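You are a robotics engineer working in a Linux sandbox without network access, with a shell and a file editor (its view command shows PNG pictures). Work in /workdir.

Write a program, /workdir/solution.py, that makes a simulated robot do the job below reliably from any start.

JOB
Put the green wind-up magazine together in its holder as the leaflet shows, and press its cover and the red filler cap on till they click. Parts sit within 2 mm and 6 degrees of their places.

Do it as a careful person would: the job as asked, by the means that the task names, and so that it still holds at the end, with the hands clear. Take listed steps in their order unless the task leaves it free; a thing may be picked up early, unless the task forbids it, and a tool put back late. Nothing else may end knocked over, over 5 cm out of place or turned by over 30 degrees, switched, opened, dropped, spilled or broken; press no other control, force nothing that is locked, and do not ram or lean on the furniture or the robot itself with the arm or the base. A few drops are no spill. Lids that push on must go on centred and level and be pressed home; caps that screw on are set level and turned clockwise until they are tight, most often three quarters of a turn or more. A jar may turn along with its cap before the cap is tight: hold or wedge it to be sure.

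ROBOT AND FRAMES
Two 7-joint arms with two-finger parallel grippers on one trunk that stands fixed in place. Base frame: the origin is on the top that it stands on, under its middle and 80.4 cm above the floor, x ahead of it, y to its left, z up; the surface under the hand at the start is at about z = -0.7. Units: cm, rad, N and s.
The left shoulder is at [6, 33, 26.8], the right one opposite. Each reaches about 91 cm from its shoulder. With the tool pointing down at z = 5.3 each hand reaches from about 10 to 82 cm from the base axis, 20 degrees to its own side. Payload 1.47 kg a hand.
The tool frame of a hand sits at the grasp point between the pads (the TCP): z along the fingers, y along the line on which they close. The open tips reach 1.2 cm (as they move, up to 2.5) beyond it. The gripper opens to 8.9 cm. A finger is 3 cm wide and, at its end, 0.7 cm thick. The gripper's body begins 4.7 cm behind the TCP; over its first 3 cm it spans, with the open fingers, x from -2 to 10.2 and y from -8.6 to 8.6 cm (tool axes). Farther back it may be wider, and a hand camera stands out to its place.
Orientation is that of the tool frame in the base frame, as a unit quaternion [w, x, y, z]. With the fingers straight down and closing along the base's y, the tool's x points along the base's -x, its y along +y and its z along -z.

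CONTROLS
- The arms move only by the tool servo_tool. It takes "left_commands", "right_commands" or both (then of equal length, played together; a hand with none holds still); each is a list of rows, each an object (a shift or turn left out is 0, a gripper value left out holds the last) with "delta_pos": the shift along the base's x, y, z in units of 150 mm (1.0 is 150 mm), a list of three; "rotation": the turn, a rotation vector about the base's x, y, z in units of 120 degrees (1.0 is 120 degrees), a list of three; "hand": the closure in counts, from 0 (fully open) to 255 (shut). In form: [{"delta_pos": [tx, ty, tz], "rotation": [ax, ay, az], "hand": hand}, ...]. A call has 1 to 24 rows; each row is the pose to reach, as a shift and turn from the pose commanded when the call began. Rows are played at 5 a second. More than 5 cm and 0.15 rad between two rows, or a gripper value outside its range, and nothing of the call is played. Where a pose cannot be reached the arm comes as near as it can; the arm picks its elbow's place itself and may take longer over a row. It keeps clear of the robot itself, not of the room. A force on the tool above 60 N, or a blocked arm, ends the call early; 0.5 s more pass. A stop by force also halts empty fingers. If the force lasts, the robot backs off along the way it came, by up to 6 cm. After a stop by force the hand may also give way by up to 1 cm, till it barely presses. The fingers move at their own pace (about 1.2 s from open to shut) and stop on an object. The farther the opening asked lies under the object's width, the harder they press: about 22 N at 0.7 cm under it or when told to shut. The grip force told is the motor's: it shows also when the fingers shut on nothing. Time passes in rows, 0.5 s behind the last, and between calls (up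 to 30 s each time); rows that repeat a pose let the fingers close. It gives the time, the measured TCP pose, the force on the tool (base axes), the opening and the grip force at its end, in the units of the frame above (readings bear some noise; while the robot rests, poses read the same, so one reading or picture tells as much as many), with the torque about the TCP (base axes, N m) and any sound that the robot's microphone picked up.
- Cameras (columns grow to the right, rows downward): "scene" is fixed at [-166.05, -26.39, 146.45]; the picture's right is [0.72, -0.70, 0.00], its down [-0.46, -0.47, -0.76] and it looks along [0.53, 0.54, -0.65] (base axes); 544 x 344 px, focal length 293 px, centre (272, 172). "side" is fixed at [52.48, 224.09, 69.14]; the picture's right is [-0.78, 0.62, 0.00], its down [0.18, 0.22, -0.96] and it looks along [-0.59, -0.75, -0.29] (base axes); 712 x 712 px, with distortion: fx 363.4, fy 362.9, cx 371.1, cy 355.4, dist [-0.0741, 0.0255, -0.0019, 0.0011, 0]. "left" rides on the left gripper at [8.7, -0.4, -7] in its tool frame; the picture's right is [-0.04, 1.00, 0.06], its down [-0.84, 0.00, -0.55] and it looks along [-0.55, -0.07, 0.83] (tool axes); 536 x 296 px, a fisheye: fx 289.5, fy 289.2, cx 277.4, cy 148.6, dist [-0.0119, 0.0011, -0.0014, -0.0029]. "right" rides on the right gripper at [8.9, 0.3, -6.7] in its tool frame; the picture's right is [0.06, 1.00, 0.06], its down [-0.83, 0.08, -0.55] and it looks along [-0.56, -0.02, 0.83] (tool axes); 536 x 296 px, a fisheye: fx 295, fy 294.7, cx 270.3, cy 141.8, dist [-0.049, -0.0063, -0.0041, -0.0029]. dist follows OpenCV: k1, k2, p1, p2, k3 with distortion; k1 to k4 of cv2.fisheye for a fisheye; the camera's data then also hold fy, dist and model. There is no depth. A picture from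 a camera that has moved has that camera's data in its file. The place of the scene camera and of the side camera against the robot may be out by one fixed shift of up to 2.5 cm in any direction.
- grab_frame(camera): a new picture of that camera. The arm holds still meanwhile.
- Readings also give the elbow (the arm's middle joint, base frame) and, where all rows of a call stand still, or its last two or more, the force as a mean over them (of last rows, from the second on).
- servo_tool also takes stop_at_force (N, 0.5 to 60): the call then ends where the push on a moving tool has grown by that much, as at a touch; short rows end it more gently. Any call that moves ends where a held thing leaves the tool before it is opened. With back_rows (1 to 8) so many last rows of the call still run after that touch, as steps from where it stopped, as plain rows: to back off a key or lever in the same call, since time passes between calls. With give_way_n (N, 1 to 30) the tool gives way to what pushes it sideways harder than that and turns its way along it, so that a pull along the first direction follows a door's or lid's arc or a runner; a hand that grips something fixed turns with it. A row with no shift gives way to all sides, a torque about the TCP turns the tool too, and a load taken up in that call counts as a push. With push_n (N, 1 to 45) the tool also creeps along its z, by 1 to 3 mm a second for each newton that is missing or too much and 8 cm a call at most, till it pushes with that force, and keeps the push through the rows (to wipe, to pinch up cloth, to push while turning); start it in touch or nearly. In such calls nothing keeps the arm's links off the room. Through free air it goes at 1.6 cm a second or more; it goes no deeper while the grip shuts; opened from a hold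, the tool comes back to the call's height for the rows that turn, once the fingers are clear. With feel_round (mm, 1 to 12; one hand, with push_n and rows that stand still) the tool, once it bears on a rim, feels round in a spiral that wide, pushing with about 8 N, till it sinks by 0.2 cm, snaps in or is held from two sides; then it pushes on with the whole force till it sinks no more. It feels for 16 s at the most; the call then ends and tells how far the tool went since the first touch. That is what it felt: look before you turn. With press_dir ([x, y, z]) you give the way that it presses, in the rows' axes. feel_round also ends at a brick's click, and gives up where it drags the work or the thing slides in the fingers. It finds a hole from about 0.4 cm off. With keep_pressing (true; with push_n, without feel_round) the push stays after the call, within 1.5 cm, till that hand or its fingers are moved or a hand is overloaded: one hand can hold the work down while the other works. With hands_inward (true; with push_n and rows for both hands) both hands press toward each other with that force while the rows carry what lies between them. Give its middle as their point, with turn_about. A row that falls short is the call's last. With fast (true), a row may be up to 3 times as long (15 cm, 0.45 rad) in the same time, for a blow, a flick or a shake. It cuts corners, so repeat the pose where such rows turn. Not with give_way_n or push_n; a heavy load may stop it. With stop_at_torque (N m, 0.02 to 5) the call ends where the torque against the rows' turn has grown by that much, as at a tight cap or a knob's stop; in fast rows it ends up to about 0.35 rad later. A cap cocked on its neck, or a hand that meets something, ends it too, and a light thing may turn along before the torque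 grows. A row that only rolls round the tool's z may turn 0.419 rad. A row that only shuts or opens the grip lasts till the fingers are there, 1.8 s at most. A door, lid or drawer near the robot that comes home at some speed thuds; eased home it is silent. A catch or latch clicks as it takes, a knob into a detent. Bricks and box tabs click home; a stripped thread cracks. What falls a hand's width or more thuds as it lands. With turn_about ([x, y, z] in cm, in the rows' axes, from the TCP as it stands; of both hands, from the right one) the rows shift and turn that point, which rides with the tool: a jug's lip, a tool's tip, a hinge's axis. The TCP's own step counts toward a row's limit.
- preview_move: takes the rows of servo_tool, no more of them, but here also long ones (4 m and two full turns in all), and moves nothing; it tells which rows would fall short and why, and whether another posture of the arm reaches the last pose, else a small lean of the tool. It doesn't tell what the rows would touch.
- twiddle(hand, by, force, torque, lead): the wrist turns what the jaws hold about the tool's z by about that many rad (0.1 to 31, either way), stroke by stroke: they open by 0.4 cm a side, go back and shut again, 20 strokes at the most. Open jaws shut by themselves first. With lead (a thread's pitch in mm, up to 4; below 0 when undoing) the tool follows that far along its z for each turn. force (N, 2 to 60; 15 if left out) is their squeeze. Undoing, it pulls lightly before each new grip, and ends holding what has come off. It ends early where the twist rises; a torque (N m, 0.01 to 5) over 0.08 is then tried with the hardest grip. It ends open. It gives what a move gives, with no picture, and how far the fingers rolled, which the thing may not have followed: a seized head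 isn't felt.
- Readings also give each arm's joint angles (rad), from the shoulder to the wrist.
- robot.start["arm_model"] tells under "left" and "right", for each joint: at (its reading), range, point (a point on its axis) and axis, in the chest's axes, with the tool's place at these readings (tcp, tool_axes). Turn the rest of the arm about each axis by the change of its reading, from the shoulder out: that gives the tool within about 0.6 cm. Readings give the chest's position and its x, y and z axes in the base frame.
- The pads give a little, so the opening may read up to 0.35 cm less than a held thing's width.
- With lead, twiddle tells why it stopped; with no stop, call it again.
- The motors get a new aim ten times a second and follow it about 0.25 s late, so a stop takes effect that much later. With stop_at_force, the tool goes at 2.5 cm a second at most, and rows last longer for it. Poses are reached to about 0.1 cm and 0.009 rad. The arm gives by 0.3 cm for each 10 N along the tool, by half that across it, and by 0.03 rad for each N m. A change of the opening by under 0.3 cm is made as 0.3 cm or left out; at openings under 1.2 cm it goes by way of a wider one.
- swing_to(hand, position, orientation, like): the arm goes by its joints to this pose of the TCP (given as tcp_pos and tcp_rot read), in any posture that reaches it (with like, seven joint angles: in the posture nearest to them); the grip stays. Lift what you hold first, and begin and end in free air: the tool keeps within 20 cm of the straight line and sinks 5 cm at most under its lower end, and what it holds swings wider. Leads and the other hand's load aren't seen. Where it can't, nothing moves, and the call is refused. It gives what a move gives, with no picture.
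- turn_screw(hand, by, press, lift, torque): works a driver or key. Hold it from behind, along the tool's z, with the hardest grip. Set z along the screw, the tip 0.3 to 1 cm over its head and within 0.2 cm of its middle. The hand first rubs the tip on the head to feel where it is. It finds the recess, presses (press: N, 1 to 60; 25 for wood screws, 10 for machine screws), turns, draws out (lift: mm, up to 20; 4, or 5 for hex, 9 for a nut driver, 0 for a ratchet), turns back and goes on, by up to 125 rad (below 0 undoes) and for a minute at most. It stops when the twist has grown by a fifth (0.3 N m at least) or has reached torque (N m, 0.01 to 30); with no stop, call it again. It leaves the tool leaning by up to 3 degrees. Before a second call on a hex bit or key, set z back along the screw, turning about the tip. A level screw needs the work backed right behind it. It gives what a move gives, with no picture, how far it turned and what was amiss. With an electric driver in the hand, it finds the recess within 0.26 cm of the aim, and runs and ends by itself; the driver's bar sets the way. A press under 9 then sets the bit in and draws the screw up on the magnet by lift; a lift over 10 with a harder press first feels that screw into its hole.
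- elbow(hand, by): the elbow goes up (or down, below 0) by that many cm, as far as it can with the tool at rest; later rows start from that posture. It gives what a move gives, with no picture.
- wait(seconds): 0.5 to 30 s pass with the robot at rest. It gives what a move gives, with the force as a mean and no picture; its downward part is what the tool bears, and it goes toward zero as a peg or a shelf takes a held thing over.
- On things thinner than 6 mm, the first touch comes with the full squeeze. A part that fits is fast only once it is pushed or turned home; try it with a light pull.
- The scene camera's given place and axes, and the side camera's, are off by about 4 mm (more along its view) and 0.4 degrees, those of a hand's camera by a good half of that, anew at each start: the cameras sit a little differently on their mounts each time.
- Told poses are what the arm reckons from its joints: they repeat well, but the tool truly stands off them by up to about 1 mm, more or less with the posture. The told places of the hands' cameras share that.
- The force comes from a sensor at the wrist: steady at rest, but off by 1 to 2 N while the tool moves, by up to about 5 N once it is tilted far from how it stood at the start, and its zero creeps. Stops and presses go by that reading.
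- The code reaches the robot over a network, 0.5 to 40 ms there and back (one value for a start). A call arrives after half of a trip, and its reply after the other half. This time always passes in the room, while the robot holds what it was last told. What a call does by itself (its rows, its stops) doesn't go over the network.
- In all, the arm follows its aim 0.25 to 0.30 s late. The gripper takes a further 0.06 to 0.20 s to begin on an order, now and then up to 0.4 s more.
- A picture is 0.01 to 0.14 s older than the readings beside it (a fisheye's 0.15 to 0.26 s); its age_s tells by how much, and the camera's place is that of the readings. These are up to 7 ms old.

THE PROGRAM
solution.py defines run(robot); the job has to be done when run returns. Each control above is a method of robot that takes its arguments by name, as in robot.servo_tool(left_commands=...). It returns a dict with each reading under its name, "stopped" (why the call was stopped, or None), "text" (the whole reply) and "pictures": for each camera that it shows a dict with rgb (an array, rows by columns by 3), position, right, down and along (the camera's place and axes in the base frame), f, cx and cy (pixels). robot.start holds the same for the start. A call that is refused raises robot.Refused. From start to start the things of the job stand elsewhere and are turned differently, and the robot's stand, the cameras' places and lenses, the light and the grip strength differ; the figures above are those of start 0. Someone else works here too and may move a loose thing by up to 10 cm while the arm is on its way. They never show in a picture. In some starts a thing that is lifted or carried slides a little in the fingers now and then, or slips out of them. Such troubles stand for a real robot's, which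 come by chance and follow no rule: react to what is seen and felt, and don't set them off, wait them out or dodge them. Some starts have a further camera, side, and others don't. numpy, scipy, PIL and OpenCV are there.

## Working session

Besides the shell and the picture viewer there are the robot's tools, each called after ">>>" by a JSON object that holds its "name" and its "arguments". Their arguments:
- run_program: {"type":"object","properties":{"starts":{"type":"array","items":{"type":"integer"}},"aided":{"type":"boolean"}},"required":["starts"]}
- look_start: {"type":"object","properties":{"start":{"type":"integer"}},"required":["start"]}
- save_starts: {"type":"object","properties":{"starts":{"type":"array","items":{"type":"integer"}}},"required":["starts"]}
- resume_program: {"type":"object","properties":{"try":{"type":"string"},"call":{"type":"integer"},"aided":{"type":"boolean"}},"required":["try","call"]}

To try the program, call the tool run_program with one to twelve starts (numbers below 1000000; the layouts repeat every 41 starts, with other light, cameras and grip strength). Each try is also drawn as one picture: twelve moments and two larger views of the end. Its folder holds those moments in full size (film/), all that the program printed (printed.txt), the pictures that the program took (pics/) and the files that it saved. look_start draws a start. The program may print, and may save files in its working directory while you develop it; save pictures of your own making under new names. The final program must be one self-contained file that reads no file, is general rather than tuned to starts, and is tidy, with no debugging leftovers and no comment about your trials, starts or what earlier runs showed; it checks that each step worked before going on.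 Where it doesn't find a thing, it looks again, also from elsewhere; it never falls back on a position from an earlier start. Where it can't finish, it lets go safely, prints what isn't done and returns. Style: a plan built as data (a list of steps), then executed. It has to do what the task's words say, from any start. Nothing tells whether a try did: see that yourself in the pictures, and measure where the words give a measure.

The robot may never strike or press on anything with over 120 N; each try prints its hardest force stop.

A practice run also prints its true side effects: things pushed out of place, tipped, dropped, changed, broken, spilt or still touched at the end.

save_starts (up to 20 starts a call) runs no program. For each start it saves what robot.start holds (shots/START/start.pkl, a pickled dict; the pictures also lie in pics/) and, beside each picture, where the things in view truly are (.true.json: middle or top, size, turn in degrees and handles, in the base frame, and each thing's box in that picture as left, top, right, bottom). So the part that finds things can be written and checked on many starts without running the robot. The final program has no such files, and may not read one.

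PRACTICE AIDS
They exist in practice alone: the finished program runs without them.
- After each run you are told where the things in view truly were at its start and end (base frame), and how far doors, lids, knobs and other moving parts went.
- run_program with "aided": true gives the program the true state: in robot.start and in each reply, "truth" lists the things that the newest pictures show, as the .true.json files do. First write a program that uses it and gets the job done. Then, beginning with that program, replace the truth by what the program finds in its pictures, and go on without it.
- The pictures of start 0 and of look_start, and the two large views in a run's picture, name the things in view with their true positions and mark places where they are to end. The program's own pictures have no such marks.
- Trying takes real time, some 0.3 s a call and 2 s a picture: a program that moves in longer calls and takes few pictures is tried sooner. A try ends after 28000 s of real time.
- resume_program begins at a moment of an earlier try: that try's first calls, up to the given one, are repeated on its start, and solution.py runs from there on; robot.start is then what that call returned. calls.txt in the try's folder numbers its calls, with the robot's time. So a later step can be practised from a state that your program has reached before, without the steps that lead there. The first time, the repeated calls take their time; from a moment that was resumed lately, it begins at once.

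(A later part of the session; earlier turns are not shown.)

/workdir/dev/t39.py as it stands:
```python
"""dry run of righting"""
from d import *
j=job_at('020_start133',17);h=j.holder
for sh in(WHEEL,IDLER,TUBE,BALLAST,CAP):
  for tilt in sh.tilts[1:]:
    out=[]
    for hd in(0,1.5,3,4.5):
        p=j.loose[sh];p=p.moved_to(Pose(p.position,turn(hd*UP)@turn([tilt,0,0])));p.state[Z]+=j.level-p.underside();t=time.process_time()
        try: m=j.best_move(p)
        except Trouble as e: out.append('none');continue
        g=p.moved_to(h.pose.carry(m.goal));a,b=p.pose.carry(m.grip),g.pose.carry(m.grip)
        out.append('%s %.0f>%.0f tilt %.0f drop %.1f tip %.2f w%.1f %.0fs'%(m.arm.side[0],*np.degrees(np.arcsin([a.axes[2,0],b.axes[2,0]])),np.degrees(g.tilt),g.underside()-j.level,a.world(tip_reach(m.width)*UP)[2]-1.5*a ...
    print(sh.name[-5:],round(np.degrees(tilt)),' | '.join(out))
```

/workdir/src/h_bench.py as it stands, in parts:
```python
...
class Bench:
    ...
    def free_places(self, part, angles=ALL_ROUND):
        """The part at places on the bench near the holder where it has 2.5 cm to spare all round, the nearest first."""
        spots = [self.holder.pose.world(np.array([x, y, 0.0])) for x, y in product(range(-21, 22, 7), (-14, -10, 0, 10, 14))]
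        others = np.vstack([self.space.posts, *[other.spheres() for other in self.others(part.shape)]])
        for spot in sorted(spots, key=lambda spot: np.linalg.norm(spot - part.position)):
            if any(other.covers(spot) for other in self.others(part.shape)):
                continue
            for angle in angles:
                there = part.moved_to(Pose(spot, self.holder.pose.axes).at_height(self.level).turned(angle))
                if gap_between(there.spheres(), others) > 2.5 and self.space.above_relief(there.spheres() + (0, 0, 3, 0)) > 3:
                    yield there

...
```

```bash
cd /workdir && sed -i 's/there.spheres() + (0, 0, 3, 0)) > 3:/there.spheres() + (0, 0, 3, 0)) > 2.9:/' src/h_bench.py && dev/build.sh dev/h_log.py dev/h_drop.py && cd dev && python t39.py | grep -v "tube\|eight"
```

```text
1933 solution.py
wheel 124 r 54>-36 tilt 34 drop 0.2 tip 0.60 w3.7 1s | l -20>54 tilt 49 drop -0.0 tip 0.61 w3.7 0s | l 54>-36 tilt 34 drop 0.2 tip 0.60 w3.7 0s | r -1>54 tilt 69 drop 0.0 tip 1.29 w3.7 0s
wheel 180 r 54>-2 tilt 124 drop 0.0 tip 0.60 w3.7 3s | r 54>-2 tilt 124 drop 0.0 tip 0.60 w3.7 3s | r 54>-2 tilt 124 drop -0.0 tip 0.60 w3.7 3s | r 54>-2 tilt 124 drop -0.0 tip 0.60 w3.7 3s
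 gear 103 r 54>-36 tilt 13 drop 1.3 tip 0.60 w2.2 0s | l -1>54 tilt 49 drop 0.0 tip 0.72 w2.2 0s | l -37>53 tilt 13 drop 1.8 tip 0.60 w2.2 0s | l -1>54 tilt 49 drop 0.0 tip 0.72 w2.2 0s
 gear 180 r 54>-22 tilt 103 drop 0.0 tip 0.60 w2.2 2s | r 54>-22 tilt 103 drop 0.0 tip 0.60 w2.2 2s | r 54>-22 tilt 103 drop 0.0 tip 0.60 w2.2 2s | r 54>-22 tilt 103 drop 0.0 tip 0.60 w2.2 2s
r cap 103 r 54>-36 tilt 13 drop 1.1 tip 0.60 w2.5 0s | r 54>-36 tilt 13 drop 1.1 tip 0.60 w2.5 0s | r -1>54 tilt 48 drop 0.0 tip 0.80 w2.5 0s | r -1>54 tilt 48 drop 0.0 tip 0.80 w2.5 0s
r cap 180 r 54>-23 tilt 103 drop 0.2 tip 0.60 w2.5 3s | r 54>-23 tilt 103 drop 0.2 tip 0.60 w2.5 3s | r 54>-23 tilt 103 drop 0.2 tip 0.60 w2.5 2s | r 54>-23 tilt 103 drop 0.2 tip 0.60 w2.5 3s
```

```bash
cd /workdir && ls && wc -l src/*.py
```

```text
__pycache__
dev
pics
runs
shots
solution.py
src
start0
   80 src/a_head.py
   75 src/b_solids.py
  139 src/c_shapes.py
  166 src/d_fit.py
  204 src/e_arm.py
  109 src/f_space.py
  233 src/g_find.py
  325 src/h_bench.py
  487 src/i_job.py
 1818 total
```

```bash
cd /workdir && cat src/a_head.py src/b_solids.py src/c_shapes.py
```

```text
"""Assembles the green wind-up magazine in its holder.

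The hand cameras survey the bench, are calibrated on the holder, and measure
every part by fitting its edges. Lengths are in cm, angles in rad, forces in N.
"""
from dataclasses import dataclass
from itertools import chain, islice, product

import cv2
import numpy as np
from scipy import ndimage
from scipy.spatial.transform import Rotation

UP = np.array([0.0, 0.0, 1.0])
COMPASS = np.array([[np.cos(angle), np.sin(angle)] for angle in np.radians(np.arange(0, 360, 5))])
FULL_OPENING = 8.88


class Trouble(Exception):
    """A step did not work."""


def turn(vector):
    """The matrix of a rotation vector."""
    return cv2.Rodrigues(np.asarray(vector, float))[0]


def turn_between(start, end):
    return Rotation.from_matrix(end @ start.T).as_rotvec()


def wrap(angle):
    return (angle + np.pi) % (2 * np.pi) - np.pi


def unit(vectors):
    return vectors / (np.linalg.norm(vectors, axis=-1, keepdims=True) + 1e-12)


def tool_axes(heading, pitch=0.0):
    """Fingers down, the camera's side toward `heading` and raised by `pitch`."""
    return turn([0, 0, heading]) @ turn([0, -pitch, 0]) @ np.diag([1.0, -1.0, -1.0])


def tip_reach(opening):
    """How far the finger tips stand beyond the TCP; they swing on 5.5 cm links."""
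    return np.sqrt(5.5 ** 2 - (opening / 2 - 0.89) ** 2) - 3.0


@dataclass
class Pose:
    position: np.ndarray
    axes: np.ndarray

    def shifted(self, shift):
        return Pose(self.position + shift, self.axes)

    def at_height(self, z):
        return Pose(np.r_[self.position[:2], z], self.axes)

    def turned(self, angle):
        """Turned about the vertical through its origin."""
        return Pose(self.position, turn(angle * UP) @ self.axes)

    def world(self, points):
        return points @ self.axes.T + self.position

    def local(self, points):
        return (points - self.position) @ self.axes

    def carry(self, inner):
        """The pose that `inner`, given in this frame, has outside it."""
        return Pose(self.world(inner.position), self.axes @ inner.axes)

    def inverse(self):
        return Pose(self.local(np.zeros(3)), self.axes.T)

    def apart(self, other):
        """The distance to another pose, with a radian counted as 10 cm."""
        return np.linalg.norm(self.position - other.position) + 7 * np.linalg.norm(self.axes - other.axes)
# ---------------------------------------------------------------- solids

class Box:
    def __init__(self, x, y, z):
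        self.low, self.high = np.sort([x, y, z]).T.astype(float)

    def edges(self, eye, spacing):
        """Points on the edges that face the eye, their directions and, on the outline, the way out."""
        bounds = np.array([self.low, self.high])
        facing = np.array([eye < self.low, eye > self.high])
        found = []
        for axis, i, j in product(range(3), (0, 1), (0, 1)):
            a, b = (axis + 1) % 3, (axis + 2) % 3
            length = self.high[axis] - self.low[axis]
            if length < 0.3 or not (facing[i, a] or facing[j, b]):
                continue
            count = max(2, int(length / spacing))
            rows = np.zeros((count, 3, 3))
            rows[:, 0, axis] = self.low[axis] + length * (np.arange(count) + 0.7) / (count + 0.4)
            rows[:, 0, a], rows[:, 0, b] = bounds[i, a], bounds[j, b]
            rows[:, 1, axis] = 1
            if facing[i, a] != facing[j, b]:
                rows[:, 2, a], rows[:, 2, b] = 2 * i - 1, 2 * j - 1
            found.append(rows)
        return np.concatenate(found) if found else np.zeros((0, 3, 3))

    def hides(self, points, eye, grow=-0.015):
        """Which points' lines of sight pass through the solid."""
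        points = np.asfortranarray(points)  # for speed
        way = eye - points + 1e-9
        first, second = (self.low - grow - points) / way, (self.high + grow - points) / way
        enter, leave = np.minimum(first, second).max(-1), np.maximum(first, second).min(-1)
        return (enter < leave) & (leave > 0) & (enter < 1)


class Cylinder:
    """Stands upright; with no height it is a circle, such as the mouth of a hole."""

    def __init__(self, radius, z, at=(0, 0)):
        self.radius, self.at = radius, np.array(at, float)
        self.low, self.high = np.r_[self.at - radius, z[0]], np.r_[self.at + radius, z[1]]

    def edges(self, eye, spacing):
        count = max(12, int(2 * np.pi * self.radius / spacing))
        angles = 2 * np.pi * np.arange(count) / count
        out = np.c_[np.cos(angles), np.sin(angles), np.zeros(count)]
        along = np.c_[-out[:, 1], out[:, 0], np.zeros(count)]
        toward = eye[:2] - self.at
        near = out[:, :2] @ toward > self.radius
        rim = np.r_[self.at, 0] + self.radius * out
        found = [np.stack([rim + self.high[2] * UP, along, out * ~near[:, None]], 1)]
        height = self.high[2] - self.low[2]
        if height > 0:
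            found.append(np.stack([rim + self.low[2] * UP, along, out], 1)[near | (eye[2] < self.low[2])])
        if height > 0 and near.any():
            count = int(height / spacing)
            levels = self.low[2] + height * (np.arange(count) + 0.7) / (count + 0.4)
            for side in (-1, 1):
                angle = np.arctan2(*toward[::-1]) + side * np.arccos(self.radius / np.hypot(*toward))
                rows = np.zeros((count, 3, 3))
                rows[:, 2, :2] = np.cos(angle), np.sin(angle)
                rows[:, 0] = np.c_[self.at + self.radius * rows[:, 2, :2], levels]
                rows[:, 1] = UP
                found.append(rows)
        return np.concatenate(found)

    def hides(self, points, eye, grow=-0.015):
        if self.high[2] - self.low[2] + 2 * grow <= 0:
            return np.zeros(len(points), bool)
        way = eye - points + 1e-9
        ends = np.array([self.low[2] - grow, self.high[2] + grow])
        enter, leave = np.sort((ends - points[:, 2:]) / way[:, 2:]).clip(0, 1).T
        flat, start = way[:, :2], points[:, :2] - self.at
        nearest = np.clip(-(start * flat).sum(1) / (flat * flat).sum(1), enter, leave)
        return (enter < leave) & (np.hypot(*(start + nearest[:, None] * flat).T) < self.radius + grow)
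# ---------------------------------------------------------------- the kit

ROUND = 24


@dataclass(eq=False)
class Shape:
    """Solids at the kit's nominal size; the first is the one that is gripped."""
    name: str
    solids: list
    tint: tuple = None     # weights of the log colours that set it off from its ground
    spacing: float = 0.15  # of the points on its edges
    colour: tuple = None   # ranges of log red/green, green/blue and brightness, less those of the bench
    turns: int = ROUND     # in how many evenly spaced turns about the vertical it is the same

    @property
    def top(self):
        return self.solids[0].high[2]

    @property
    def tilts(self):
        """The turns about its x axis in which it can lie."""
        body = self.solids[0]
        if self.turns == ROUND:
            disc = self.solids[1]
            return 0, np.pi / 2 + np.arctan2(disc.radius - body.radius, self.top - disc.high[2]), np.pi
        return (0,) if body.high[1] > self.top else np.pi / 2 * np.arange(4 // self.turns)


def gear(hub, disc):
    return [Cylinder(hub, (0.57, 1.875)), Cylinder(disc, (0, 0.57)), *[Cylinder(0.295, (z, z)) for z in (0, 1.875)]]


CORNERS = list(product((-1, 1), (-1, 1)))
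PINS = [(-7.119, 0), (-3.483, 0), (-0.761, -1.144), (1.341, 0)]
FILLER_HOLE = (5.19, -0.19)
PLATE = 0.89  # the holder's thickness
FLOOR, BED, RIM, LIP, PIN_TOP = 0.25, 0.33, 1.06, 1.28, 2.08  # heights in the shell; the parts stand at BED

HOLDER = Shape("holder", [
    Box((-10.68, 10.68), (-4.513, 4.513), (-PLATE, 0)),
    *[Box((3.5 * i, 6.45 * i), (2.97 * j, 4.015 * j), (0, 0.55)) for i, j in CORNERS],
    *[Box((8.54 * i, 9.58 * i), (1.58 * j, 2.76 * j), (0, 0.3)) for i, j in CORNERS],
    *[Cylinder(0.336, (0, 0.175), (9.808 * i, 3.733 * j)) for i, j in CORNERS]], (1, -0.3, -0.7), 0.35)
SHELL = Shape("shell", [
    Box((-8.47, 8.47), (-2.89, 2.89), (0, FLOOR)),
    *[Box((-8.47, 8.47), (2.65 * j, 2.89 * j), (0, RIM)) for j in (-1, 1)],
    *[Box((-8.47, -8.23), (1.35 * j, 2.89 * j), (0, RIM)) for j in (-1, 1)],
    Box((8.23, 8.47), (-2.89, 1.06), (0, RIM)), Box((8.0, 8.14), (-2.4, 0.6), (0, LIP)),
    Box((-6.8, 2.2), (2.46, 2.6), (0, LIP)), Box((-6.8, 7.6), (-2.6, -2.46), (0, LIP)),
    Box((3.42, 7.6), (0.9, 1.1), (0, 0.88)), Box((3.42, 7.6), (2.4, 2.6), (0, 0.88)),
    Box((3.9, 7.1), (0.3, 0.5), (0, 0.88)), Box((3.9, 7.1), (-2.22, -2.03), (0, 0.88)),
    Box((3.33, 3.53), (-1.65, -0.05), (0, 0.88)), Box((7.43, 7.65), (-1.65, -0.05), (0, 0.88)),
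    *[Cylinder(0.2, (PIN_TOP, PIN_TOP), pin) for pin in PINS]], (-1.6, 1.6, 0), 0.3)
GREY = (-0.15, 0.15), (-0.25, 0.3)
DRUM = Shape("spring drum", gear(1.648, 1.92), colour=(*GREY, (-0.8, 0.8)))
WHEEL = Shape("winding wheel", gear(0.85, 1.72), colour=(*GREY, (-2.0, -0.5)))
IDLER = Shape("idler gear", gear(0.71, 1.02), (-0.7, 0, 0.7), colour=((-1.3, -0.05), (-1.6, -0.22), (-1.6, 0.4)))
FEED = Shape("feed gear", gear(1.0, 1.33), colour=(*GREY, (-0.6, 0.8)))
TUBE = Shape("orange feed tube", [Box((-2.93, 2.26), (-0.6, 0.6), (0.15, 1.875)),
                                  Box((2.2, 2.92), (-0.555, 0.555), (0.15, 1.36))],
             (0.7, 0, -0.7), colour=((0.2, 1.1), (0.35, 2.5), (-0.9, 0.5)), turns=1)
BALLAST = Shape("ballast weight", [Box((-1.9, 1.9), (-1.085, 1.085), (0.15, 1.875))],
                colour=(*GREY, (-1.1, 0.8)), turns=2)
COVER = Shape("green magazine cover", [Box((-8.47, 8.47), (-2.88, 2.88), (0, 1.6)), Cylinder(0.824, (1.6, 1.6), FILLER_HOLE)],
              (-0.3, 1.5, -1.2), 0.25, colour=((-0.4, 0.0), (0.15, 1.0), (-1.0, 0.1)), turns=1)
CAP = Shape("red filler cap", [Cylinder(0.905, (0.6, 1.6)), Cylinder(1.134, (0.36, 0.6)), Cylinder(0.78, (0, 0))],
            (0.7, -0.7, 0), colour=((0.45, 2.5), (-1.2, 0.9), (-1.8, 0.2)))
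FINGER_TIPS = Shape("finger tips", [Cylinder(1.0, (0, 1))])

X, Y, Z, YAW, SCALE, STRETCH, ROLL, NOD = range(8)


class Thing:
    """A shape at a place. SCALE is the size of its ground plan and STRETCH that of its height."""

    def __init__(self, shape, position, yaw=0.0, size=(1.0, 1.0), merit=0.0):
        self.shape, self.state = shape, np.r_[position, yaw, size, 0.0, 0.0]
        self.merit = merit  # how clearly it was sighted

    @property
    def position(self):
        return self.state[:3].copy()

    @property
    def size(self):
        return self.state[[SCALE, STRETCH]]

    @property
    def pose(self):
        return Pose(self.position, turn(self.state[YAW] * UP) @ turn([self.state[ROLL], self.state[NOD], 0]))

    @property
    def middle(self):
        return self.world(self.shape.top / 2 * UP)

    @property
    def tilt(self):
        return abs(wrap(np.hypot(*self.state[ROLL:])))

    @property
    def toppled(self):
        return self.tilt > 0.6

    def moved_to(self, pose):
        _, _, z, w = Rotation.from_matrix(pose.axes).as_quat()
        moved = Thing(self.shape, pose.position, wrap(2 * np.arctan2(z, w)), self.size)
        moved.state[ROLL:] = turn_between(np.eye(3), moved.pose.axes.T @ pose.axes)[:2]
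        return moved

    def underside(self):
        return self.world(self.edges(self.position - 500 * UP)[:, 0])[:, 2].min(initial=self.state[Z])

    def world(self, points):
        return self.pose.world(points * self.size[[0, 0, 1]])

    def local(self, points):
        return self.pose.local(points) / self.size[[0, 0, 1]]

    def edges(self, eye, spacing=None):
        eye = self.local(eye)
        return np.concatenate([solid.edges(eye, spacing or self.shape.spacing) for solid in self.shape.solids])

    def hides(self, points, eye, grow=-0.015):
        points, eye = self.local(points), self.local(eye)
        return np.any([solid.hides(points, eye, grow) for solid in self.shape.solids], axis=0)

    def covers(self, point, grow=0.2):
        """Whether the point lies within its ground plan."""
        return self.hides(point[None] - 10 * UP, point + 10 * UP, grow)[0]

    def spheres(self):
        """Its upper edges, as spheres of no radius."""
        points = self.world(self.edges(self.position + 500 * UP, 0.7)[:, 0])
        return np.c_[points, np.zeros(len(points))]

    def free(self, doubt, *indices):
        """Unknowns for `fit`."""
        return [(self.state, index, doubt) for index in indices]
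```

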